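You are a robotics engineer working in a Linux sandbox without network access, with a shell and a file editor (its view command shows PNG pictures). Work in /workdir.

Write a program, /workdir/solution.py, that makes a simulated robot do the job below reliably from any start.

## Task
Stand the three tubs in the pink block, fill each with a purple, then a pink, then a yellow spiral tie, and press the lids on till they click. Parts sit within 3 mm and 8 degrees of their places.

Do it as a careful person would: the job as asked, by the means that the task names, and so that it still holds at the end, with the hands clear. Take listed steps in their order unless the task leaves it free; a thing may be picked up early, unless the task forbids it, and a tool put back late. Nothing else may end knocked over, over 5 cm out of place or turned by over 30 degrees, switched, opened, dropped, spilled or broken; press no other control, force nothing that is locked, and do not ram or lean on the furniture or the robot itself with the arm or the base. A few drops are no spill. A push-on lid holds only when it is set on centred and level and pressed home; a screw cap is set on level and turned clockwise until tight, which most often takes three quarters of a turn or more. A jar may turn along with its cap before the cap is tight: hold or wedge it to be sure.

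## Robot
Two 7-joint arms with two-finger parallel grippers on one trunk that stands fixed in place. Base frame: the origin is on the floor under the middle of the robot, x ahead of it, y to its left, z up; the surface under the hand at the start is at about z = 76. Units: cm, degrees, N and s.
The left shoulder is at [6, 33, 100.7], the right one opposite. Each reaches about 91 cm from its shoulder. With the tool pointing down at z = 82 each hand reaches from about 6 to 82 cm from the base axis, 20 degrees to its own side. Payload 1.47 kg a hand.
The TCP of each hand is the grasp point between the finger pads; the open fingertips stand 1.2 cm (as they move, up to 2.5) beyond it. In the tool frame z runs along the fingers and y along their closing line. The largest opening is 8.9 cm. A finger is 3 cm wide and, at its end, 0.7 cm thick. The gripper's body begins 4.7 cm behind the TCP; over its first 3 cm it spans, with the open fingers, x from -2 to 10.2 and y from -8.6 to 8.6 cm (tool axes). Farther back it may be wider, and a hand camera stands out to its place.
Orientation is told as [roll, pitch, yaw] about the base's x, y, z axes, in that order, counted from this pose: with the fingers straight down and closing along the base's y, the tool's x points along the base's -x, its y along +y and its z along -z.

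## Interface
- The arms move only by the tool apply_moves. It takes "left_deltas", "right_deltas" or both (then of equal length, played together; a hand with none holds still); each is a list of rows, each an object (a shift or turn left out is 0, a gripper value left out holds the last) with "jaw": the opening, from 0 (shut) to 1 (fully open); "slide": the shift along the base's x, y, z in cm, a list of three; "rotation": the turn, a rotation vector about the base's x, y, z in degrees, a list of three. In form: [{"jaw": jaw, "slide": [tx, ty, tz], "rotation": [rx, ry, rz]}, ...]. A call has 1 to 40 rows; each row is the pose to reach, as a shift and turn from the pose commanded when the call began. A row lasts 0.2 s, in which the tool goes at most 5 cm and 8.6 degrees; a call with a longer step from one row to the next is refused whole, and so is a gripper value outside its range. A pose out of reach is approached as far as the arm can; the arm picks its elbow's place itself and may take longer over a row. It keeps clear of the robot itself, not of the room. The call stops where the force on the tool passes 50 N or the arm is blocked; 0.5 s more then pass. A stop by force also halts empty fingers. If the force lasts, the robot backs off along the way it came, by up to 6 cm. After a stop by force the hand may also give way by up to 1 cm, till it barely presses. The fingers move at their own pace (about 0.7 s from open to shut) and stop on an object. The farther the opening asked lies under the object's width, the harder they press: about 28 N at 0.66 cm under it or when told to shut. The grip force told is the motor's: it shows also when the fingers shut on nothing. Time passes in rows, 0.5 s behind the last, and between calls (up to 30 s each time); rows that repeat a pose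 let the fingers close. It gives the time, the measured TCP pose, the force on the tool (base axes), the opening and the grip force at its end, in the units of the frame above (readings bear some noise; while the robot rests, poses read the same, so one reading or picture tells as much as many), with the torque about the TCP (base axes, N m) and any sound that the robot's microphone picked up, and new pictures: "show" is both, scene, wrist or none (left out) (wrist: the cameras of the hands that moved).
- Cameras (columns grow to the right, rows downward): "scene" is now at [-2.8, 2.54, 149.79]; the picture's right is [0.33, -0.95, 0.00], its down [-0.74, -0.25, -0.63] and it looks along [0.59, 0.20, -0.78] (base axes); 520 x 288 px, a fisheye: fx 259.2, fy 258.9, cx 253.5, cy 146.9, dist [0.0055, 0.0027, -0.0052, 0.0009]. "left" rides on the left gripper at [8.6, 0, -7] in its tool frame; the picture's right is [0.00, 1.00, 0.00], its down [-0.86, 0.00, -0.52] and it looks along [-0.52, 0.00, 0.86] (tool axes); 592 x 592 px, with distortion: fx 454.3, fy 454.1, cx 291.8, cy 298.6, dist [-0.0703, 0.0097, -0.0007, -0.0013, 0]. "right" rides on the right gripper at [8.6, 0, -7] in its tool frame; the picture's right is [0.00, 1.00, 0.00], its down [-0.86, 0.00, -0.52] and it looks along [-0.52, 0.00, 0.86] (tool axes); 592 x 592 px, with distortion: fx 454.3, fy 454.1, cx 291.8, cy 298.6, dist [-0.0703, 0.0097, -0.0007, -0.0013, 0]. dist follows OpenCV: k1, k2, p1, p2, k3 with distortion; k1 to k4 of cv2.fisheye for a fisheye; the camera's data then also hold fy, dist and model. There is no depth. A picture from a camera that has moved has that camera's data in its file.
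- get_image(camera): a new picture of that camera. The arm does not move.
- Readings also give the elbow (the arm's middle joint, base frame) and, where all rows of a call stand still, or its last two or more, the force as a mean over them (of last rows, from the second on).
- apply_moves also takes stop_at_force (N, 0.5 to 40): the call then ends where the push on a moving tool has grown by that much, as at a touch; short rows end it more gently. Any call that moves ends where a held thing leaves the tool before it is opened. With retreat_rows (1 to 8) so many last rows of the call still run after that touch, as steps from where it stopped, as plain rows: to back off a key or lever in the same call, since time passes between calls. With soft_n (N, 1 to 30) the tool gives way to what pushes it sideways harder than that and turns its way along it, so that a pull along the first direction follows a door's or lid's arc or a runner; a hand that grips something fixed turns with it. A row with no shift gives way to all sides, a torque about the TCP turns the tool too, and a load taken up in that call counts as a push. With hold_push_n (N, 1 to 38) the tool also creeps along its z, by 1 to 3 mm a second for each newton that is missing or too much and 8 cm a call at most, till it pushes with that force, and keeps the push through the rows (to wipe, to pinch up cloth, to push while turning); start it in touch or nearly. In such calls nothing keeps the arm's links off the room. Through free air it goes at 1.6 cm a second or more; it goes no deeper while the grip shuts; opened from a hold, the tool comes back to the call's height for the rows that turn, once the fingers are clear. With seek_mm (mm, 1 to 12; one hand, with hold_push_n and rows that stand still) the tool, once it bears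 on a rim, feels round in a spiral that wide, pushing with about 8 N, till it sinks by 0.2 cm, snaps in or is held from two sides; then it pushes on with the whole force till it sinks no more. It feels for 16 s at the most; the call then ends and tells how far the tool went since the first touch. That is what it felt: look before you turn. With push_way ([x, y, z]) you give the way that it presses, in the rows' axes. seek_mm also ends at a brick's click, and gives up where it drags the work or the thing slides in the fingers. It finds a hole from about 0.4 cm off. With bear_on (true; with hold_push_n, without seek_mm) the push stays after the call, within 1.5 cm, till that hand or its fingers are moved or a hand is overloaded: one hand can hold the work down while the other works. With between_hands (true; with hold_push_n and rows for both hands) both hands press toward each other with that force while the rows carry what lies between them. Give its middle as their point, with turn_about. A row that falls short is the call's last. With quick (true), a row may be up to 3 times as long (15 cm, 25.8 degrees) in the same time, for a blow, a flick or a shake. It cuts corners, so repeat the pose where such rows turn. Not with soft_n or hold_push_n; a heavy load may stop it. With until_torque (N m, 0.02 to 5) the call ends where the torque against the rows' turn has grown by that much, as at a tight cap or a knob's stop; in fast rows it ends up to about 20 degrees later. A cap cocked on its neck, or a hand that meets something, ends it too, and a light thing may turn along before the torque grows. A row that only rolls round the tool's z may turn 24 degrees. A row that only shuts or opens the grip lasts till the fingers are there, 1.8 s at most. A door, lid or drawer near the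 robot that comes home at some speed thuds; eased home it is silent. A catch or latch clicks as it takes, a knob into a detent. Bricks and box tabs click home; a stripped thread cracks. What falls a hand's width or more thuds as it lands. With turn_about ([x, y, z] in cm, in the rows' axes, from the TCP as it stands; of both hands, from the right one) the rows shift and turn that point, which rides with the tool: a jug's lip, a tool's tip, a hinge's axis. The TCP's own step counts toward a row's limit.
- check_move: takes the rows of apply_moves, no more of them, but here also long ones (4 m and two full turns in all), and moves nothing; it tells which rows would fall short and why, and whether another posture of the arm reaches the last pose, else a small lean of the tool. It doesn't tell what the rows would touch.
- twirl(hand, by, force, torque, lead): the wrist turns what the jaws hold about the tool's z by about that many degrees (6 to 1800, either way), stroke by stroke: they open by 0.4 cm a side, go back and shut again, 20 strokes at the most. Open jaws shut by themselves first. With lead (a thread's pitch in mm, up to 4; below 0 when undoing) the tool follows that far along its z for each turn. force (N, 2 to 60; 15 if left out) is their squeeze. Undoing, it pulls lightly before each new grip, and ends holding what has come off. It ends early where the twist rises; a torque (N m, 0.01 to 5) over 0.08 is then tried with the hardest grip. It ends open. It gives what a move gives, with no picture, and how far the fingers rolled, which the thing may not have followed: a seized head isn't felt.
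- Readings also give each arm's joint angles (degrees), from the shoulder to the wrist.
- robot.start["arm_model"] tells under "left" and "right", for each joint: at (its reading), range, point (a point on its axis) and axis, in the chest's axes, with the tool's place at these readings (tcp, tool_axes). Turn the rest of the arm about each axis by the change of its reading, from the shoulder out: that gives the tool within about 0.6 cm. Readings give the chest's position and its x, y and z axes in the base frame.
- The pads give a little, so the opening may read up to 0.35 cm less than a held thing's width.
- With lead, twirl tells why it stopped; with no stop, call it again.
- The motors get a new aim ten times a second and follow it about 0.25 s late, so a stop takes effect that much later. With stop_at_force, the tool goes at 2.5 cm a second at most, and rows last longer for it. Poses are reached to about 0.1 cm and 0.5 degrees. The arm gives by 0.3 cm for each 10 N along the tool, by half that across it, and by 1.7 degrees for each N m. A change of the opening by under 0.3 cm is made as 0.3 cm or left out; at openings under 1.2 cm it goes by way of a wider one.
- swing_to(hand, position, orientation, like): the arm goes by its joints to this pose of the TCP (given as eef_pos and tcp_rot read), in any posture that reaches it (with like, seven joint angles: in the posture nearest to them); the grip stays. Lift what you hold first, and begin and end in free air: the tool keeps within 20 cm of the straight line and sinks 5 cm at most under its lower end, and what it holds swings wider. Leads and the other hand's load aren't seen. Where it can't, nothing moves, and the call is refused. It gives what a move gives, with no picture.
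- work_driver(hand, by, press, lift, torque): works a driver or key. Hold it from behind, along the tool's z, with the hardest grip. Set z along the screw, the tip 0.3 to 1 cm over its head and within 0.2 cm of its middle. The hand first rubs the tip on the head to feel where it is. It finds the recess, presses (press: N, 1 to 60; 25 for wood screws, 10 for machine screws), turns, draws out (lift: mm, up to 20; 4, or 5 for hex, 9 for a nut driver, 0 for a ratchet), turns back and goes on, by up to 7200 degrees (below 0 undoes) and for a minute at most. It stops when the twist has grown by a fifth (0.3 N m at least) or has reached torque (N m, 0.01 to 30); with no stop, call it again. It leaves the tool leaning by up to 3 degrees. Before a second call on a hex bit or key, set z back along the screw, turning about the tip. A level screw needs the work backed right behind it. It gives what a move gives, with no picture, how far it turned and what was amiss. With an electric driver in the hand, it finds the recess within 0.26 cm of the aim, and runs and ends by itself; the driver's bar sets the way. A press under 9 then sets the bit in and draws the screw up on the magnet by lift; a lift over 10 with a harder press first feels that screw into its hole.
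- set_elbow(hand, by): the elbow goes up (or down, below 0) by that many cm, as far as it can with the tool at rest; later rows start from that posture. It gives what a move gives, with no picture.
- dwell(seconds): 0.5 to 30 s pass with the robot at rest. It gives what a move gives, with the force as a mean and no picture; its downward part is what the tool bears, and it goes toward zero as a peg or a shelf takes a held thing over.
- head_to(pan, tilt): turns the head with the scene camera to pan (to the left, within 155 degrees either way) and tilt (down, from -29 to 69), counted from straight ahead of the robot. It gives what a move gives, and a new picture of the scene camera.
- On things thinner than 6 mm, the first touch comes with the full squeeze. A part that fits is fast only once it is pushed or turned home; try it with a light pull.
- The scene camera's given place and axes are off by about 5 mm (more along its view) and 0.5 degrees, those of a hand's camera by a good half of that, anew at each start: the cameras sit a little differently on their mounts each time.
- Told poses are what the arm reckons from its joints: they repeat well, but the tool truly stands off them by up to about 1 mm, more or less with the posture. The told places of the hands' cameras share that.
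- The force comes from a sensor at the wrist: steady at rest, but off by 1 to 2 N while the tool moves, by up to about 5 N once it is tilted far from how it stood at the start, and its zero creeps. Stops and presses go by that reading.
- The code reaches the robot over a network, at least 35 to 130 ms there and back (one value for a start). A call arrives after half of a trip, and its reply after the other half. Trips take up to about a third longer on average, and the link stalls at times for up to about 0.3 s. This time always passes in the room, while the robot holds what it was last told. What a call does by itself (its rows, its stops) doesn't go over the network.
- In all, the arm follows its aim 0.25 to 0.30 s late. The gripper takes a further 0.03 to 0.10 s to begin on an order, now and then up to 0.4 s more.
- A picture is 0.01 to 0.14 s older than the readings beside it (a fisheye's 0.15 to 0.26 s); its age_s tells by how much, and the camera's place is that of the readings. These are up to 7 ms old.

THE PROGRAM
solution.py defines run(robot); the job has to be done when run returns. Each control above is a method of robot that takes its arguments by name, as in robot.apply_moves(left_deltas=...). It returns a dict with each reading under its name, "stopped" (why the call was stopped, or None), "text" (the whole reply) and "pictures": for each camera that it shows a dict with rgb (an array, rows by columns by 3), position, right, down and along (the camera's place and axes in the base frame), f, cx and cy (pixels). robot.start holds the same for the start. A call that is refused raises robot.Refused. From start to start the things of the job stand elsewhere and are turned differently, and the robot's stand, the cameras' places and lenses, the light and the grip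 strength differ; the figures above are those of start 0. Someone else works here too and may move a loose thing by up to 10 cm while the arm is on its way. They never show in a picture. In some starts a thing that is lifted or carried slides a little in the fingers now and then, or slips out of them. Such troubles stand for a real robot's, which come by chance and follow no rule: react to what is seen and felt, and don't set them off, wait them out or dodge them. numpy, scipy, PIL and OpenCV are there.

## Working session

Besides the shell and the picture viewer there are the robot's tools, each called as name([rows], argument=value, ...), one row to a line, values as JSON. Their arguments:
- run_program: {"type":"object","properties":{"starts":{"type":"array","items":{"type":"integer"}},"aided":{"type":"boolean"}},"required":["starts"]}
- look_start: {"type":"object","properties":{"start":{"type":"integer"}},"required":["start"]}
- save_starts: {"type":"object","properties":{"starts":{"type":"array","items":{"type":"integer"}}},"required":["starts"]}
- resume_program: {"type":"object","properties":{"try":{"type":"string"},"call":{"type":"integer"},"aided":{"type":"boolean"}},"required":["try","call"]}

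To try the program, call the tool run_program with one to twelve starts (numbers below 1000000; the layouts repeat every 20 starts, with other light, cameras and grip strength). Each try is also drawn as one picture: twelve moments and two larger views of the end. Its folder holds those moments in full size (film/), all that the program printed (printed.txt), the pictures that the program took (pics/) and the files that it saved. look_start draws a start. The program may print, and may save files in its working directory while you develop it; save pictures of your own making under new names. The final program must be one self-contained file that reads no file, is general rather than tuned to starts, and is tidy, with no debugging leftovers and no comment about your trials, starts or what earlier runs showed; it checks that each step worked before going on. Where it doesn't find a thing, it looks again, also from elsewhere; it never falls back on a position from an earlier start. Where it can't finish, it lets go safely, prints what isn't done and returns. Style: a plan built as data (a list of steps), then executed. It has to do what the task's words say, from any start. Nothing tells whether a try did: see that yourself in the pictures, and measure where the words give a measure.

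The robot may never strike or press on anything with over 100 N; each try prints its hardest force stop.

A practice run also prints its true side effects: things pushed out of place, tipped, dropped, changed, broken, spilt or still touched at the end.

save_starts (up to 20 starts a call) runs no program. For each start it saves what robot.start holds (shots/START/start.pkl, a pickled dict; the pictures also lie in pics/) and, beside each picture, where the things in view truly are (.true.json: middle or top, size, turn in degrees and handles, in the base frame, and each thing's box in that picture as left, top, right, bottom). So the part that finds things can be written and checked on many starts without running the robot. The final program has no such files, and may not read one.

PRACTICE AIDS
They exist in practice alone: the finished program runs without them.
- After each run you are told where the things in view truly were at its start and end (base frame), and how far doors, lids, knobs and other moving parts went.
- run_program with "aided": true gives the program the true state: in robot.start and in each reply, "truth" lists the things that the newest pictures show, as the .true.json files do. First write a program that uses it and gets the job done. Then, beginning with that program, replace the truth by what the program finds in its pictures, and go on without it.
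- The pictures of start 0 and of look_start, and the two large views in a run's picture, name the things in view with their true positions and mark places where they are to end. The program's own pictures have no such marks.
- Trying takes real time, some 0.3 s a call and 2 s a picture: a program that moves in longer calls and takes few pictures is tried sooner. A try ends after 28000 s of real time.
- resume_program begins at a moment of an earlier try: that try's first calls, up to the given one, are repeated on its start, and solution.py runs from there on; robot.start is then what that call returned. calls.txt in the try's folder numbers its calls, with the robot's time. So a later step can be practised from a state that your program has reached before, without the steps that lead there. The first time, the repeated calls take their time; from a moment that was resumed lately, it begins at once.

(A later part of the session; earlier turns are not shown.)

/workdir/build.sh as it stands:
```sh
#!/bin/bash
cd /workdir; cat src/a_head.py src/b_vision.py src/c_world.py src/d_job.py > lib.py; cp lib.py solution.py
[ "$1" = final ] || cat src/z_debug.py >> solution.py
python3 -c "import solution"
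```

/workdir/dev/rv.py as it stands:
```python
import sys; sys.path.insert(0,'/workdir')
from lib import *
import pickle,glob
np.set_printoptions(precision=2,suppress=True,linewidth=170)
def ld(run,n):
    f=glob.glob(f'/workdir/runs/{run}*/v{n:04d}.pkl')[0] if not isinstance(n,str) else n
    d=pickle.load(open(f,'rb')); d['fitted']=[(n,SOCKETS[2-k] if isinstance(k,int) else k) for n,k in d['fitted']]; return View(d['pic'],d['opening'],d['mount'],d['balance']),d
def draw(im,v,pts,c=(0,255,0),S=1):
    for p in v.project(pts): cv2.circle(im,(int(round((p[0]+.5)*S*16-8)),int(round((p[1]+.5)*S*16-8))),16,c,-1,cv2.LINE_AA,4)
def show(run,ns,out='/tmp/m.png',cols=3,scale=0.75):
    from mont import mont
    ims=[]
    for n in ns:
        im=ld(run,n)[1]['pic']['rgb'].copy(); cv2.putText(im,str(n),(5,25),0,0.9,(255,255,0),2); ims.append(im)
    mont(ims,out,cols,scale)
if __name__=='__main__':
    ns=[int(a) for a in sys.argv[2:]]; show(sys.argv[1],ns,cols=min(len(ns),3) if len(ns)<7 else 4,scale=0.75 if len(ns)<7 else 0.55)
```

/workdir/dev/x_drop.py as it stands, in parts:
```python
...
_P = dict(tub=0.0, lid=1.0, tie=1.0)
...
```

run_program(starts=[300,301,302,303,304,305,306,307,308,309,310,311])

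```text
start 300: the program ran to its end; ended at 529 s after 323 calls; force stops 0; side effects: none; picture: runs/017_start300/film.png
truly, at the start (base frame, cm): counter display block middle [59.4, 19.1, 77.0], turned -92.0 degrees; tie tub middle [47.0, 29.5, 77.8], turned 99.0 degrees; spiral hair tie middle [53.3, -6.6, 76.9], turned 116.0 degrees; tie tub middle [50.6, 18.9, 77.8], turned -98.0 degrees; spiral hair tie middle [44.4, -13.1, 76.9], turned 139.0 degrees; spiral hair tie middle [55.4, -13.1, 76.9], turned 173.0 degrees; tie tub middle [48.9, 11.6, 77.8], turned -90.0 degrees; spiral hair tie middle [49.9, -17.1, 76.9], turned -164.0 degrees; spiral hair tie middle [46.5, -6.6, 76.9], turned -147.0 degrees; tub lid middle [37.4, 38.6, 76.6], turned 0.0 degrees; tub lid middle [34.2, 20.7, 76.6], turned -170.0 degrees; tub lid middle [35.5, 7.9, 76.6], turned -168.0 degrees; second spiral tie basin middle [49.9, -11.3, 79.0], turned -81.0 degrees; leaflet middle [79.0, 13.0, 89.3], turned -100.0 degrees
truly, at the end (base frame, cm): counter display block middle [59.4, 19.1, 77.0], turned -92.0 degrees; tie tub middle [59.6, 27.0, 78.4], turned 98.0 degrees; spiral hair tie middle [59.5, 19.2, 77.5], turned -21.0 degrees; tie tub middle [59.4, 19.1, 78.4], turned -99.0 degrees; tub lid middle [59.6, 27.0, 80.0], turned -17.0 degrees; tub lid middle [59.4, 19.1, 80.1], turned -170.0 degrees; tub lid middle [59.2, 11.2, 80.0], turned -166.0 degrees; first spiral tie basin middle [47.9, 56.1, 79.0], turned -88.0 degrees
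All three tubs are filled and closed.

start 301: the program ran to its end; ended at 539 s after 340 calls; force stops 0; side effects: none; picture: runs/017_start301/film.png
truly, at the start (base frame, cm): counter display block middle [55.7, 14.2, 77.0], turned -88.0 degrees; tie tub middle [40.5, 28.8, 77.8], turned 19.0 degrees; spiral hair tie middle [48.3, 40.0, 76.9], turned 91.0 degrees; spiral hair tie middle [47.2, -8.3, 76.9], turned 104.0 degrees; tie tub middle [45.1, 15.3, 77.8], turned -45.0 degrees; spiral hair tie middle [37.1, -12.7, 76.9], turned 127.0 degrees; spiral hair tie middle [41.6, 41.5, 76.9], turned 148.0 degrees; spiral hair tie middle [47.9, -15.1, 76.9], turned 161.0 degrees; tie tub middle [71.8, -12.3, 77.8], turned 10.0 degrees; spiral hair tie middle [51.7, 46.0, 76.9], turned 171.0 degrees; spiral hair tie middle [41.7, -17.8, 76.9], turned -176.0 degrees; spiral hair tie middle [40.5, -6.8, 76.9], turned -159.0 degrees; tub lid middle [31.0, 27.4, 76.6], turned -69.0 degrees; tub lid middle [30.8, 13.8, 76.6], turned 75.0 degrees; tub lid middle [34.7, 5.7, 76.6], turned -85.0 degrees; second spiral tie basin middle [42.9, -12.2, 79.0], turned -93.0 degrees
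truly, at the end (base frame, cm): counter display block middle [55.7, 14.2, 77.0], turned -88.0 degrees; tie tub middle [55.4, 21.9, 78.4], turned -15.0 degrees; spiral hair tie middle [55.6, 14.1, 77.5], turned -33.0 degrees; tie tub middle [55.8, 14.1, 78.4], turned -45.0 degrees; tie tub middle [56.1, 6.5, 78.4], turned 81.0 degrees; tub lid middle [55.4, 21.9, 80.0], turned -69.0 degrees; tub lid middle [55.7, 14.1, 80.1], turned 74.0 degrees; tub lid middle [56.0, 6.5, 80.1], turned -70.0 degrees; first spiral tie basin middle [45.9, 45.3, 79.0], turned -89.0 degrees
All three tubs are filled and closed.

start 302: the program ran to its end; ended at 515 s after 337 calls; force stops 0; side effects: none; picture: runs/017_start302/film.png
truly, at the start (base frame, cm): counter display block middle [55.1, 15.0, 77.0], turned -98.0 degrees; tie tub middle [41.9, 27.2, 77.8], turned 104.0 degrees; spiral hair tie middle [46.7, 41.3, 76.9], turned 80.0 degrees; spiral hair tie middle [53.3, -8.4, 76.9], turned 113.0 degrees; spiral hair tie middle [47.6, 52.3, 76.9], turned 114.0 degrees; tie tub middle [43.1, 18.9, 77.8], turned -70.0 degrees; spiral hair tie middle [44.1, -14.4, 76.9], turned 136.0 degrees; spiral hair tie middle [40.5, 43.9, 76.9], turned 137.0 degrees; spiral hair tie middle [55.1, -15.0, 76.9], turned 170.0 degrees; tie tub middle [43.1, 7.0, 77.8], turned 121.0 degrees; spiral hair tie middle [51.2, 46.4, 76.9], turned 160.0 degrees; spiral hair tie middle [49.4, -18.7, 76.9], turned -167.0 degrees; spiral hair tie middle [46.5, -8.1, 76.9], turned -150.0 degrees; tub lid middle [32.5, 24.8, 76.6], turned -134.0 degrees; tub lid middle [32.7, 15.2, 76.6], turned 82.0 degrees; tub lid middle [31.4, 6.2, 76.6], turned -67.0 degrees
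truly, at the end (base frame, cm): counter display block middle [55.2, 15.0, 77.0], turned -98.0 degrees; tie tub middle [56.2, 22.7, 78.4], turned 85.0 degrees; spiral hair tie middle [55.0, 15.1, 77.5], turned -41.0 degrees; tie tub middle [55.0, 15.0, 78.4], turned -71.0 degrees; tub lid middle [56.2, 22.7, 80.0], turned -128.0 degrees; tub lid middle [55.0, 15.0, 80.0], turned 82.0 degrees; tub lid middle [54.1, 7.4, 80.0], turned -65.0 degrees; spiral hair tie middle [41.0, 50.7, 76.9], turned 80.0 degrees; first spiral tie basin middle [45.4, 46.9, 79.0], turned -100.0 degrees
All three tubs are filled and closed.

start 303: the program ran to its end; ended at 565 s after 348 calls; force stops 0; side effects: none; picture: runs/017_start303/film.png
truly, at the start (base frame, cm): counter display block middle [52.6, 17.2, 77.0], turned -90.0 degrees; tie tub middle [40.9, 23.6, 77.8], turned -121.0 degrees; spiral hair tie middle [40.5, 43.1, 76.9], turned 73.0 degrees; spiral hair tie middle [51.7, -13.7, 76.9], turned 108.0 degrees; tie tub middle [38.5, 13.7, 77.8], turned -149.0 degrees; spiral hair tie middle [41.9, -18.9, 76.9], turned 131.0 degrees; spiral hair tie middle [52.9, -20.5, 76.9], turned 165.0 degrees; tie tub middle [38.5, 0.1, 77.8], turned -143.0 degrees; spiral hair tie middle [45.6, 47.6, 76.9], turned 153.0 degrees; spiral hair tie middle [46.8, -23.6, 76.9], turned -172.0 degrees; spiral hair tie middle [45.0, -12.8, 76.9], turned -155.0 degrees; tub lid middle [31.9, 27.3, 76.6], turned 108.0 degrees; tub lid middle [27.9, 15.4, 76.6], turned 163.0 degrees; tub lid middle [27.9, 3.8, 76.6], turned 63.0 degrees; second spiral tie basin middle [47.7, -17.9, 79.0], turned -89.0 degrees; leaflet middle [71.8, 17.8, 89.3], turned -81.0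 degrees
truly, at the end (base frame, cm): counter display block middle [52.7, 17.2, 77.0], turned -90.0 degrees; tie tub middle [52.8, 25.0, 78.4], turned -116.0 degrees; spiral hair tie middle [52.5, 17.3, 77.5], turned -23.0 degrees; tie tub middle [52.7, 17.2, 78.4], turned -148.0 degrees; tub lid middle [52.8, 25.0, 80.0], turned 119.0 degrees; tub lid middle [52.7, 17.2, 80.0], turned 163.0 degrees; tub lid middle [52.7, 9.4, 80.0], turned 61.0 degrees; first spiral tie basin middle [39.9, 48.9, 79.0], turned -107.0 degrees
set a lid on the left tub: it is no longer where it was seen
All three tubs are filled and closed.

start 304: the program ran to its end; ended at 519 s after 321 calls; force stops 0; side effects: none; picture: runs/017_start304/film.png
truly, at the start (base frame, cm): counter display block middle [54.8, 19.6, 77.0], turned -91.0 degrees; tie tub middle [45.1, 25.3, 77.8], turned 125.0 degrees; spiral hair tie middle [48.1, 42.4, 76.9], turned 88.0 degrees; spiral hair tie middle [49.1, -7.2, 76.9], turned 98.0 degrees; spiral hair tie middle [47.5, 53.4, 76.9], turned 122.0 degrees; tie tub middle [34.1, 14.3, 77.8], turned -64.0 degrees; spiral hair tie middle [38.6, -10.6, 76.9], turned 121.0 degrees; spiral hair tie middle [41.5, 44.1, 76.9], turned 145.0 degrees; spiral hair tie middle [49.2, -14.0, 76.9], turned 155.0 degrees; tie tub middle [42.6, 15.8, 77.8], turned 81.0 degrees; spiral hair tie middle [51.8, 48.1, 76.9], turned 168.0 degrees; spiral hair tie middle [42.7, -16.1, 76.9], turned 178.0 degrees; spiral hair tie middle [42.6, -5.1, 76.9], turned -165.0 degrees; tub lid middle [35.8, 25.3, 76.6], turned -54.0 degrees; tub lid middle [26.3, 35.0, 76.6], turned 178.0 degrees; tub lid middle [25.7, 14.7, 76.6], turned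 9.0 degrees
truly, at the end (base frame, cm): counter display block middle [54.8, 19.6, 77.0], turned -91.0 degrees; tie tub middle [55.1, 27.5, 78.4], turned 130.0 degrees; spiral hair tie middle [54.9, 19.6, 77.5], turned -25.0 degrees; tie tub middle [54.8, 19.5, 78.4], turned 83.0 degrees; tub lid middle [54.8, 19.6, 80.1], turned -54.0 degrees; tub lid middle [55.1, 27.5, 80.0], turned 164.0 degrees; tub lid middle [54.7, 11.8, 80.0], turned 8.0 degrees; first spiral tie basin middle [46.0, 47.8, 79.0], turned -92.0 degrees
All three tubs are filled and closed.

start 305: the program ran to its end; ended at 551 s after 338 calls; force stops 0; side effects: none; picture: runs/017_start305/film.png
truly, at the start (base frame, cm): counter display block middle [50.9, 15.1, 77.0], turned -91.0 degrees; tie tub middle [40.8, 29.3, 77.8], turned -92.0 degrees; spiral hair tie middle [38.9, 42.9, 76.9], turned 101.0 degrees; spiral hair tie middle [45.8, -12.4, 76.9], turned 104.0 degrees; spiral hair tie middle [35.9, 53.6, 76.9], turned 135.0 degrees; tie tub middle [38.0, 18.3, 77.8], turned -44.0 degrees; spiral hair tie middle [35.7, -16.8, 76.9], turned 127.0 degrees; spiral hair tie middle [32.1, 43.2, 76.9], turned 158.0 degrees; spiral hair tie middle [46.5, -19.1, 76.9], turned 161.0 degrees; tie tub middle [36.5, 7.5, 77.8], turned -36.0 degrees; spiral hair tie middle [40.2, -21.9, 76.9], turned -176.0 degrees; spiral hair tie middle [39.1, -10.9, 76.9], turned -159.0 degrees; tub lid middle [25.4, 27.3, 76.6], turned -66.0 degrees; tub lid middle [29.3, 18.3, 76.6], turned 2.0 degrees; tub lid middle [27.0, 4.4, 76.6], turned 112.0 degrees; second spiral tie basin middle [41.5, -16.2, 79.0], turned -93.0 degrees
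truly, at the end (base frame, cm): counter display block middle [50.9, 15.1, 77.0], turned -91.0 degrees; tie tub middle [51.2, 22.8, 78.4], turned -146.0 degrees; spiral hair tie middle [50.9, 15.0, 77.5], turned -18.0 degrees; tie tub middle [50.9, 15.0, 78.4], turned -41.0 degrees; tub lid middle [51.2, 22.8, 80.0], turned -62.0 degrees; tub lid middle [50.9, 15.0, 80.0], turned 4.0 degrees; tub lid middle [50.8, 7.2, 80.0], turned 111.0 degrees; first spiral tie basin middle [35.7, 47.8, 79.0], turned -79.0 degrees; spiral hair tie middle [30.2, 49.8, 76.9], turned 101.0 degrees
All three tubs are filled and closed.

start 306: the program ran to its end; ended at 571 s after 356 calls; force stops 0; side effects: none; picture: runs/017_start306/film.png
truly, at the start (base frame, cm): counter display block middle [57.9, 11.9, 77.0], turned -91.0 degrees; tie tub middle [48.8, 12.2, 77.8], turned -101.0 degrees; spiral hair tie middle [45.9, -17.1, 76.9], turned 103.0 degrees; tie tub middle [60.1, -7.6, 77.8], turned 11.0 degrees; spiral hair tie middle [35.7, -21.3, 76.9], turned 126.0 degrees; spiral hair tie middle [46.4, -23.9, 76.9], turned 160.0 degrees; tie tub middle [43.1, -1.4, 77.8], turned -57.0 degrees; spiral hair tie middle [40.1, -26.5, 76.9], turned -177.0 degrees; spiral hair tie middle [39.3, -15.5, 76.9], turned -160.0 degrees; tub lid middle [34.1, 23.6, 76.6], turned -29.0 degrees; tub lid middle [46.9, 21.6, 76.6], turned 89.0 degrees; tub lid middle [37.3, 10.6, 76.6], turned 155.0 degrees; second spiral tie basin middle [41.5, -20.9, 79.0], turned -94.0 degrees; leaflet middle [79.4, 10.2, 89.3], turned -100.0 degrees; first spiral tie basin middle [51.5, 46.5, 79.0], turned -85.0 degrees
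truly, at the end (base frame, cm): counter display block middle [58.0, 11.9, 77.0], turned -91.0 degrees; tie tub middle [58.2, 19.6, 78.4], turned -101.0 degrees; spiral hair tie middle [57.9, 11.8, 77.5], turned -18.0 degrees; tie tub middle [58.0, 11.9, 78.4], turned -89.0 degrees; tub lid middle [58.2, 19.6, 80.0], turned -28.0 degrees; tub lid middle [58.0, 11.9, 80.0], turned 90.0 degrees; tub lid middle [58.0, 4.1, 80.0], turned 157.0 degrees; first spiral tie basin middle [51.5, 46.5, 79.0], turned -85.0 degrees
put a pink tie in the middle tub: it slipped out of the fingers
All three tubs are filled and closed.

start 307: the program ran to its end; ended at 565 s after 353 calls; force stops 0; side effects: none; picture: runs/017_start307/film.png
truly, at the start (base frame, cm): counter display block middle [58.1, 17.9, 77.0], turned -84.0 degrees; tie tub middle [45.2, 28.2, 77.8], turned 40.0 degrees; spiral hair tie middle [48.6, 43.3, 76.9], turned 77.0 degrees; spiral hair tie middle [53.3, -13.4, 76.9], turned 106.0 degrees; tie tub middle [48.1, 15.9, 77.8], turned -105.0 degrees; spiral hair tie middle [43.4, -18.2, 76.9], turned 129.0 degrees; spiral hair tie middle [42.5, 46.2, 76.9], turned 134.0 degrees; spiral hair tie middle [54.2, -20.1, 76.9], turned 163.0 degrees; tie tub middle [66.1, -3.7, 77.8], turned 39.0 degrees; spiral hair tie middle [53.3, 48.2, 76.9], turned 157.0 degrees; spiral hair tie middle [48.1, -23.1, 76.9], turned -174.0 degrees; spiral hair tie middle [46.6, -12.2, 76.9], turned -157.0 degrees; tub lid middle [37.3, 19.6, 76.6], turned 145.0 degrees; tub lid middle [46.4, 4.8, 76.6], turned 84.0 degrees; tub lid middle [37.2, 8.6, 76.6], turned -23.0 degrees; second spiral tie basin middle [49.1, -17.4, 79.0], turned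 -91.0 degrees
truly, at the end (base frame, cm): counter display block middle [58.1, 17.9, 77.0], turned -84.0 degrees; tie tub middle [57.2, 25.6, 78.4], turned 38.0 degrees; spiral hair tie middle [58.1, 17.9, 77.5], turned -18.0 degrees; tie tub middle [58.2, 17.8, 78.4], turned -107.0 degrees; spiral hair tie middle [57.1, 25.6, 77.5], turned -7.0 degrees; tub lid middle [57.2, 25.6, 80.0], turned 143.0 degrees; tub lid middle [58.9, 10.1, 80.1], turned 83.0 degrees; tub lid middle [58.2, 17.8, 80.0], turned -24.0 degrees; first spiral tie basin middle [47.6, 49.0, 79.0], turned -103.0 degrees
put a pink tie in the left tub: it could not be gripped where it lay
All three tubs are filled and closed.

start 308: the program ran to its end; ended at 556 s after 332 calls; force stops 0; side effects: none; picture: runs/017_start308/film.png
truly, at the start (base frame, cm): counter display block middle [52.9, 15.1, 77.0], turned 81.0 degrees; tie tub middle [33.3, 18.7, 77.8], turned -70.0 degrees; spiral hair tie middle [39.6, -11.8, 76.9], turned 106.0 degrees; tie tub middle [41.9, 27.2, 77.8], turned 132.0 degrees; spiral hair tie middle [29.7, -16.7, 76.9], turned 129.0 degrees; spiral hair tie middle [40.6, -18.6, 76.9], turned 163.0 degrees; tie tub middle [41.0, 12.1, 77.8], turned -106.0 degrees; spiral hair tie middle [34.5, -21.6, 76.9], turned -174.0 degrees; spiral hair tie middle [32.9, -10.7, 76.9], turned -157.0 degrees; tub lid middle [26.8, 28.3, 76.6], turned 114.0 degrees; tub lid middle [29.2, 1.8, 76.6], turned -112.0 degrees; tub lid middle [53.9, -7.3, 76.6], turned -104.0 degrees; second spiral tie basin middle [35.4, -15.9, 79.0], turned -91.0 degrees; leaflet middle [76.6, 15.2, 89.3], turned -77.0 degrees; first spiral tie basin middle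 [43.4, 48.2, 79.0], turned -77.0 degrees
truly, at the end (base frame, cm): counter display block middle [52.9, 15.1, 77.0], turned 81.0 degrees; tie tub middle [53.0, 15.1, 78.4], turned -67.0 degrees; spiral hair tie middle [52.9, 15.2, 77.5], turned -29.0 degrees; tie tub middle [54.3, 22.8, 78.4], turned 130.0 degrees; tub lid middle [54.3, 22.8, 80.0], turned 114.0 degrees; tub lid middle [53.0, 15.1, 80.0], turned -92.0 degrees; tub lid middle [51.7, 7.4, 80.0], turned -91.0 degrees; first spiral tie basin middle [43.4, 48.2, 79.0], turned -77.0 degrees
All three tubs are filled and closed.

start 309: the program ran to its end; ended at 554 s after 351 calls; force stops 0; side effects: none; picture: runs/017_start309/film.png
truly, at the start (base frame, cm): counter display block middle [48.8, 13.5, 77.0], turned -90.0 degrees; tie tub middle [36.8, 25.3, 77.8], turned -178.0 degrees; spiral hair tie middle [38.6, 43.2, 76.9], turned 59.0 degrees; spiral hair tie middle [39.9, -9.6, 76.9], turned 106.0 degrees; spiral hair tie middle [43.5, 53.1, 76.9], turned 93.0 degrees; tie tub middle [39.1, 16.3, 77.8], turned -78.0 degrees; spiral hair tie middle [30.0, -14.5, 76.9], turned 129.0 degrees; spiral hair tie middle [33.7, 47.9, 76.9], turned 116.0 degrees; spiral hair tie middle [40.9, -16.4, 76.9], turned 163.0 degrees; tie tub middle [53.4, -5.5, 77.8], turned -102.0 degrees; spiral hair tie middle [34.8, -19.4, 76.9], turned -174.0 degrees; spiral hair tie middle [33.2, -8.4, 76.9], turned -157.0 degrees; tub lid middle [27.1, 24.9, 76.6], turned -1.0 degrees; tub lid middle [29.4, 17.1, 76.6], turned -90.0 degrees; tub lid middle [34.6, 4.2, 76.6], turned -106.0 degrees; second spiral tie basin middle [35.8, -13.7, 79.0], turned -91.0 degrees
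truly, at the end (base frame, cm): counter display block middle [48.9, 13.4, 77.0], turned -90.0 degrees; tie tub middle [48.8, 21.3, 78.4], turned -180.0 degrees; spiral hair tie middle [48.9, 13.6, 77.5], turned -20.0 degrees; tie tub middle [48.9, 13.6, 78.4], turned -77.0 degrees; tub lid middle [48.8, 21.3, 80.0], turned -3.0 degrees; tub lid middle [48.9, 13.6, 80.0], turned -87.0 degrees; tub lid middle [48.9, 5.8, 80.0], turned -162.0 degrees; first spiral tie basin middle [39.4, 48.9, 79.0], turned -121.0 degrees; spiral hair tie middle [36.7, 54.1, 76.9], turned 59.0 degrees
set a lid on the middle tub: it is no longer where it was seen
All three tubs are filled and closed.

start 310: the program ran to its end; ended at 534 s after 330 calls; force stops 0; side effects: none; picture: runs/017_start310/film.png
truly, at the start (base frame, cm): counter display block middle [59.4, 21.5, 77.0], turned -106.0 degrees; tie tub middle [41.9, 16.1, 77.8], turned -122.0 degrees; spiral hair tie middle [43.8, -4.7, 76.9], turned 105.0 degrees; spiral hair tie middle [41.0, 58.8, 76.9], turned 133.0 degrees; tie tub middle [63.4, 41.3, 77.8], turned 23.0 degrees; spiral hair tie middle [33.8, -9.3, 76.9], turned 128.0 degrees; spiral hair tie middle [36.9, 48.5, 76.9], turned 156.0 degrees; spiral hair tie middle [44.6, -11.5, 76.9], turned 162.0 degrees; tie tub middle [61.5, 1.6, 77.8], turned 108.0 degrees; spiral hair tie middle [38.4, -14.3, 76.9], turned -175.0 degrees; spiral hair tie middle [37.1, -3.4, 76.9], turned -158.0 degrees; tub lid middle [33.7, 28.7, 76.6], turned 115.0 degrees; tub lid middle [46.1, 33.4, 76.6], turned -60.0 degrees; tub lid middle [32.6, 9.0, 76.6], turned 149.0 degrees; second spiral tie basin middle [39.5, -8.6, 79.0], turned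 -92.0 degrees; leaflet middle [80.0, 18.0, 89.3], turned -85.0 degrees
truly, at the end (base frame, cm): counter display block middle [59.5, 21.4, 77.0], turned -106.0 degrees; tie tub middle [59.5, 21.5, 78.4], turned -108.0 degrees; tie tub middle [61.6, 29.0, 78.4], turned 11.0 degrees; tub lid middle [59.5, 21.5, 80.0], turned 112.0 degrees; tub lid middle [61.6, 29.0, 80.0], turned -95.0 degrees; tub lid middle [57.4, 13.9, 80.0], turned 167.0 degrees; first spiral tie basin middle [40.6, 53.0, 79.0], turned -81.0 degrees; spiral hair tie middle [35.3, 55.1, 76.9], turned 99.0 degrees
All three tubs are filled and closed.

start 311: the program ran to its end; ended at 548 s after 342 calls; force stops 0; side effects: none; picture: runs/017_start311/film.png
truly, at the start (base frame, cm): counter display block middle [53.1, 12.4, 77.0], turned -93.0 degrees; tie tub middle [37.9, 19.2, 77.8], turned -178.0 degrees; spiral hair tie middle [38.8, 38.2, 76.9], turned 95.0 degrees; spiral hair tie middle [39.3, -14.1, 76.9], turned 110.0 degrees; spiral hair tie middle [36.9, 49.1, 76.9], turned 129.0 degrees; tie tub middle [55.0, 35.3, 77.8], turned 134.0 degrees; spiral hair tie middle [29.7, -19.5, 76.9], turned 133.0 degrees; spiral hair tie middle [32.1, 39.1, 76.9], turned 152.0 degrees; spiral hair tie middle [40.7, -20.7, 76.9], turned 167.0 degrees; tie tub middle [42.3, -0.8, 77.8], turned 21.0 degrees; spiral hair tie middle [41.8, 44.4, 76.9], turned 175.0 degrees; spiral hair tie middle [34.7, -24.1, 76.9], turned -170.0 degrees; spiral hair tie middle [32.5, -13.3, 76.9], turned -153.0 degrees; tub lid middle [26.5, 22.3, 76.6], turned 141.0 degrees; tub lid middle [25.4, 13.4, 76.6], turned 104.0 degrees; tub lid middle [33.7, 2.6, 76.6], turned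 105.0 degrees
truly, at the end (base frame, cm): counter display block middle [53.1, 12.3, 77.0], turned -93.0 degrees; tie tub middle [53.1, 12.4, 78.4], turned -179.0 degrees; spiral hair tie middle [53.1, 12.6, 77.5], turned -27.0 degrees; tie tub middle [53.6, 20.1, 78.4], turned 117.0 degrees; tub lid middle [53.6, 20.1, 80.0], turned 142.0 degrees; tub lid middle [53.1, 12.4, 80.1], turned 105.0 degrees; tub lid middle [52.7, 4.4, 80.1], turned 104.0 degrees; first spiral tie basin middle [36.1, 43.3, 79.0], turned -85.0 degrees; spiral hair tie middle [30.9, 45.9, 76.9], turned 95.0 degrees
All three tubs are filled and closed.
```

View /workdir/runs/017_start306/film.png

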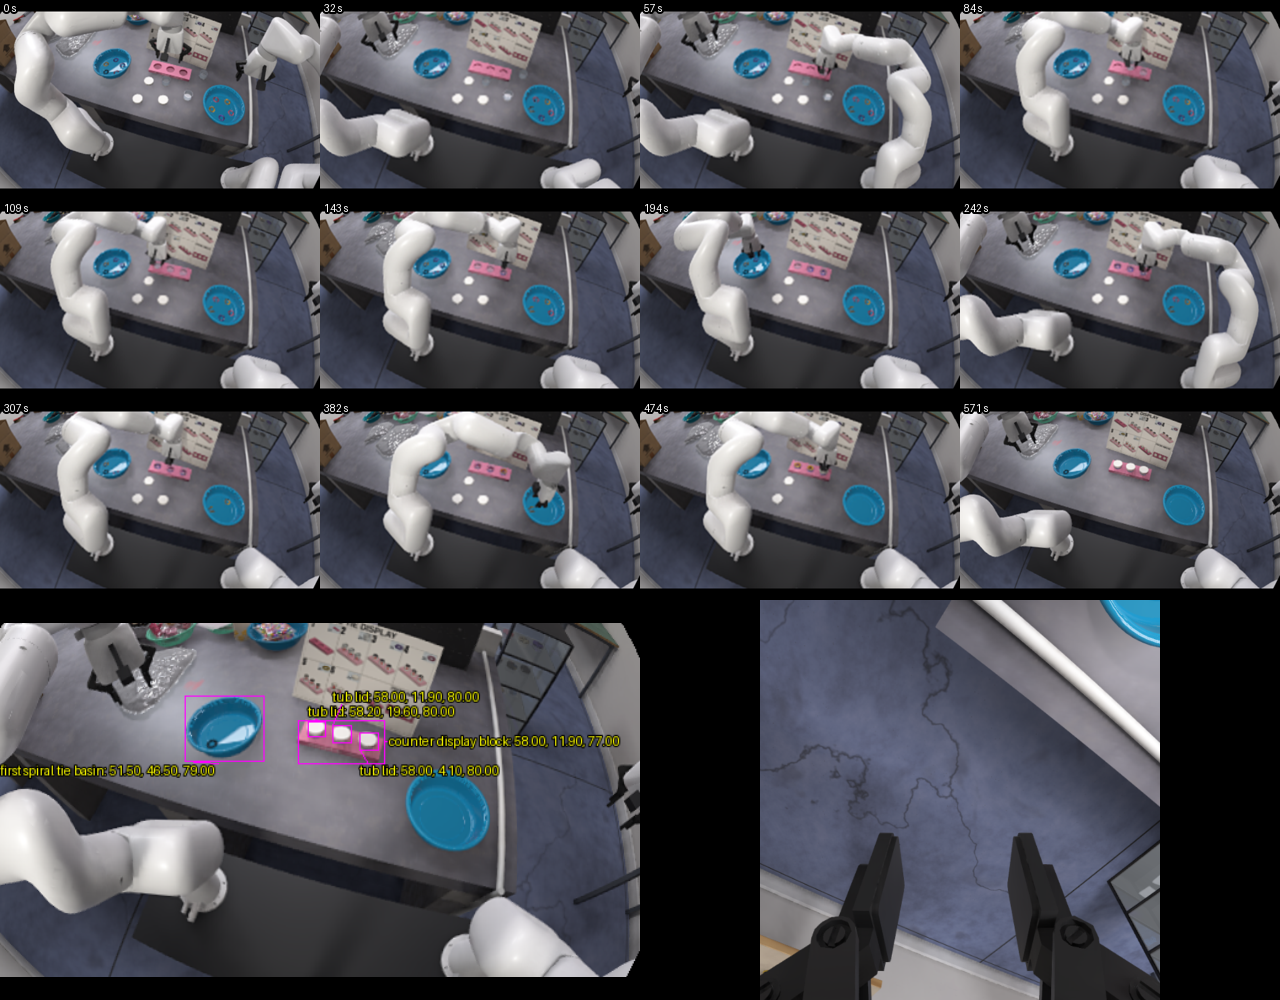

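```bash
cd /workdir && ls runs/017_start306 runs/017_start306/film && ls runs/017_start306/pics | wc -l && ls runs/017_start306/pics | tail -5 && head -20 runs/017_start306/calls.txt | cut -c1-200; grep -c snap runs/017_start3*/calls.txt
```

```text
runs/017_start306:
calls.txt
film
film.png
pics
printed.txt
solution.py

runs/017_start306/film:
00_0s.png
01_32s.png
02_57s.png
03_84s.png
04_109s.png
05_143s.png
06_194s.png
07_242s.png
08_307s.png
09_382s.png
10_474s.png
11_571s.png
186
384_left.png
388_left.json
388_left.png
399_left.json
399_left.png
1 3.9 s apply_moves
2 4.7 s apply_moves
3 6.1 s swing_to
4 8.0 s apply_moves
5 8.0 s get_image
6 10.1 s apply_moves
7 10.1 s get_image
8 13.4 s apply_moves
9 15.0 s apply_moves
10 16.0 s swing_to
11 17.2 s apply_moves
12 17.3 s get_image
13 18.9 s apply_moves
14 19.0 s get_image
15 21.2 s apply_moves
16 21.3 s get_image
17 23.1 s apply_moves
18 23.2 s get_image
19 32.4 s apply_moves
20 34.0 s apply_moves
runs/017_start300/calls.txt:0
runs/017_start301/calls.txt:0
runs/017_start302/calls.txt:0
runs/017_start303/calls.txt:0
runs/017_start304/calls.txt:0
runs/017_start305/calls.txt:0
runs/017_start306/calls.txt:0
runs/017_start307/calls.txt:0
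runs/017_start308/calls.txt:0
runs/017_start309/calls.txt:0
runs/017_start310/calls.txt:0
runs/017_start311/calls.txt:0
```

```bash
cd /workdir && cp solution.py /workdir/dev/solution_run017.py && cat dev/drops.py && python3 dev/drops.py '014*' | grep -E "tub|lid" | cut -c1-200 | head -50
```

```text
import sys,re; sys.path.insert(0,'/workdir/dev')
from rv import *
TN = {'tub': 'tie tub', 'lid': 'tub lid', 'tie': 'spiral hair tie'}
for r in sorted(glob.glob(f'/workdir/runs/{sys.argv[1]}*')):
    print(r[14:])
    L=open(r+'/log.txt').read().splitlines()
    for i,l in enumerate(L):
        m=re.match(r'\[(\d+) .*DROP (\w+) (.*)',l)
        if not m: continue
        n=next(int(re.match(r'\[(\d+)',x).group(1)) for x in L[i:] if ' pic ' in x)
        v,d=ld('',f'{r}/v{n:04d}.pkl')
        T=[t for t in d['truth'] if t['name']==TN.get(m.group(2),TN['tie'])]
        T=sorted(T,key=lambda t:apart(t['centre'],v.tcp))[:1]
        near=[(t['name'].split()[-1],round(apart(t['centre'],T[0]['centre']),1)) for t in d['truth'] if T and t is not T[0] and apart(t['centre'],T[0]['centre'])<(14 if 'basin' in t['name'] else 5.5)]
        b=Block(**d['block']); loc=[(np.array(t['centre'])-b.top)@turn(UP,b.yaw) for t in T]
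        print('  ',n,m.group(3),v.tcp[:2].round(0),[(t['centre'],t['tilt']) for t in T],'blk',[x[:2].round(1).tolist() for x in loc if abs(x[0])<8 and abs(x[1])<16],near)
   34 ('tub', 'right') [59. 11.] [([59.1, 11.3, 78.4], 0)] blk [[0.0, -7.9]] []
   50 ('tub', 'middle') [59. 19.] [([59.1, 11.3, 78.4], 0)] blk [[0.0, -7.9]] []
   422 ('yellow', 'right') [52.  9.] [([52.5, 12.3, 76.5], 180)] blk [[-6.6, -7.0]] [('tub', 3.5)]
   493 ('lid', 'right') [48. 11.] [] blk [] []
   43 ('tub', 'right') [48. -4.] [([48.7, -12.1, 78.7], 16)] blk [] [('tie', 4.1), ('tie', 3.1)]
   130 ('tub', 'middle') [47. 14.] [([43.7, 19.0, 77.8], 0)] blk [] []
   465 ('lid', 'right') [48.  6.] [([42.7, 6.0, 76.6], 0)] blk [] []
   31 ('tub', 'right') [46.  9.] [([45.8, 8.6, 77.8], 0)] blk [[-8.0, -7.9]] []
   65 ('tub', 'middle') [55. 15.] [([55.1, 15.0, 78.4], 0)] blk [[0.0, -0.0]] [('block', 0.0)]
   83 ('tub', 'left') [56. 23.] [([56.3, 22.7, 79.0], 20)] blk [[0.2, 7.8]] []
   308 ('pink', 'middle') [45.  3.] [([54.0, 7.3, 78.4], 0)] blk [[0.1, -7.8]] [('tie', 0.1), ('tub', 0.1)]
   405 ('lid', 'right') [54.  7.] [([53.9, 7.3, 80.1], 0)] blk [[0.1, -7.8]] [('tie', 0.2), ('tie', 0.1), ('tub', 0.0), ('tie', 0.1)]
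   32 ('tub', 'right') [52. 10.] [([49.4, 9.3, 79.8], 0)] blk [[-3.2, -8.0]] []
   31 ('tub', 'right') [46. 12.] [([42.7, 15.9, 77.8], 0)] blk [] [('tub', 4.8)]
   62 ('tub', 'middle') [55. 20.] [([54.8, 19.6, 79.0], 20)] blk [[0.1, -0.0]] [('block', 0.0)]
   281 ('tub', 'left') [65. 23.] [([60.3, 13.0, 77.8], 0)] blk [] []
   539 ('lid', 'left') [66. 26.] [([66.4, 25.9, 76.6], 0)] blk [[-8.0, 7.9]] []
   64 ('tub', 'left') [51. 23.] [([47.4, 22.9, 79.8], 0)] blk [[-3.7, 7.8]] []
```

```bash
cd /workdir && grep -l "slipped" runs/*/printed.txt; grep -n -B12 -A6 "!! .*slipped" runs/013_start16/log.txt | sed 's/ q \[[^]]*\]//; s/  */ /g' | cut -c1-260 | head -60; df -h /workdir | tail -1; du -sh runs
```

```text
runs/013_start16/printed.txt
runs/017_start306/printed.txt
311-[173 249.1] note_parts -> (<yellow [ 50.71 -16.19 76.88] s0.42 t0.0 err[-0.09 -0.09 -0.02] ttilt 0>)
312-[173 249.1] find_again -> <yellow [ 50.71 -16.19 76.88] s0.42 t0.0 err[-0.09 -0.09 -0.02] ttilt 0>
313-[174 252.5] mv r 13 [50.8, -16.13, 81.73] [0.0, -0.1, -21.1] F [0.0, 0.0, 0.1] o 4.6 0.1 
314-[175 252.5] pic right
315-[175 252.5] note_parts -> (<yellow [ 50.73 -16.19 76.88] s0.44 t0.0 err[-0.07 -0.09 -0.02] ttilt 0>)
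316-[175 252.5] find_again -> <yellow [ 50.73 -16.19 76.88] s0.44 t0.0 err[-0.07 -0.09 -0.02] ttilt 0>
317-[176 255.0] mv r 8 [50.78, -16.21, 78.89] [0.0, 0.0, -21.1] F [0.2, -0.1, 0.6] o 4.6 0.0 
318-[177 256.2] mv r 2 [50.78, -16.21, 78.9] [0.0, -0.1, -21.1] F [0.1, 0.0, 0.5] o 3.69 10.7 
319-[178 257.2] mv r 2 [50.79, -16.2, 80.44] [0.0, 0.0, -21.1] F [-0.3, 0.0, 0.4] o 3.69 11.1 
320-[178 257.2] >> line_up ( right 80.40)
321-[179 260.3] mv r 12 [46.1, 11.03, 83.85] [0.0, 0.0, 0.4] F [0.1, 0.0, 0.5] o 3.69 11.3 
322-[180 261.4] mv r 4 [52.85, 10.93, 83.88] [0.0, 0.0, 0.4] F [-0.1, 0.5, 0.3] o 3.19 0.0 stopped in row 3 (right hand): the held thing left the tool; the commanded pose is now the 
323:[180 261.4] !! line_up it slipped out of the fingers
324:[180 261.4] !! put_in it slipped out of the fingers
325-[180 261.4] >> recover ()
326-[181 262.8] mv r 3 [52.91, 10.9, 88.02] [0.0, -0.1, 0.4] F [0.1, 0.0, 0.5] o 3.19 0.1 
327-[182 264.0] mv r 3 [52.89, 10.89, 96.05] [0.2, 0.1, 0.4] F [-0.1, 0.2, 0.4] o 8.89 0.0 
328-[183 264.0] pic right
329-[183 264.0] note_block -> <block [54.22 18.61 77.97] -1.0 s0.34>
330-[183 264.0] note_parts -> (<yellow [47.17 10.96 76.46] s0.67 t0.0 err[-0.03 -0.14 -0.04] ttilt 0>)
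--
339-[189 274.8] pic left
340-[189 274.8] note_parts -> (<yellow [42.48 -8.71 76.88] s0.44 t0.0 err[-0.12 0.09 -0.02] ttilt 0>)
341-[189 274.8] find_again -> <yellow [42.48 -8.71 76.88] s0.44 t0.0 err[-0.12 0.09 -0.02] ttilt 0>
342-[190 278.5] mv l 13 [42.8, -9.06, 81.7] [0.1, 0.1, 121.2] F [0.0, 0.0, 0.2] o 4.67 0.1 
343-[191 278.5] pic left
344-[191 278.5] note_parts -> (<yellow [42.52 -8.72 76.88] s0.45 t0.0 err[-0.08 0.08 -0.02] ttilt 0>)
345-[191 278.5] find_again -> <yellow [42.52 -8.72 76.88] s0.45 t0.0 err[-0.08 0.08 -0.02] ttilt 0>
346-[192 281.0] mv l 8 [42.79, -9.06, 79.01] [0.1, 0.1, 121.2] F [0.4, -0.5, -0.1] o 4.67 0.1 
347-[193 282.2] mv l 2 [42.79, -9.06, 79.01] [0.1, 0.1, 121.2] F [0.4, -0.4, -0.1] o 3.72 12.4 
348-[194 283.2] mv l 2 [42.83, -9.01, 80.4] [0.0, 0.1, 121.2] F [0.4, -0.2, -0.2] o 3.72 12.6 
349-[194 283.2] >> line_up ( right 80.40)
350-[195 286.8] mv l 20 [45.09, 7.22, 86.45] [-0.2, 0.1, 19.9] F [0.3, -0.7, 0.2] o 3.23 0.1 stopped in row 16 (left hand): the held thing left the tool; the commanded pose is now the 
351:[195 286.8] !! line_up it slipped out of the fingers
352:[195 286.8] !! put_in it slipped out of the fingers
353-[195 286.8] >> recover ()
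354-[196 287.8] mv l 2 [45.1, 7.18, 87.99] [-0.3, 0.1, 19.9] F [0.3, -0.3, -0.1] o 3.23 0.1 
355-[197 289.1] mv l 3 [45.09, 7.25, 96.02] [-0.4, 0.2, 19.9] F [0.6, 0.2, -0.2] o 8.89 0.1 
356-[198 289.1] pic left
357-[198 289.1] note_block -> <block [54.07 18.82 78.02] -0.6 s0.37>
358-[198 289.1] note_parts -> (<yellow [45.33 4.43 76.46] s0.65 t0.0 err[-0.07 0.03 -0.04] ttilt 0> <yellow [47.07 11.1 76.46] s0.61 t0.0 err[-0.13 -0. -0.04] ttilt 0>)
/dev/vda        252G  8.9G   73G  11% /
7.2G	runs
```

```bash
cd /workdir && cat > dev/x_tubs.py <<'E'

# dev only: the plan ends after the tubs
_bp = build_plan
def build_plan():
    p = _bp(); return p[:4] + p[-1:]
_P.update(tub=1.0)
E
./build.sh && cat dev/x_drop.py dev/x_tubs.py >> solution.py && python3 -c "import solution" && rm -rf runs/00[1-9]*/v*.pkl
```

```text
(no output)
```

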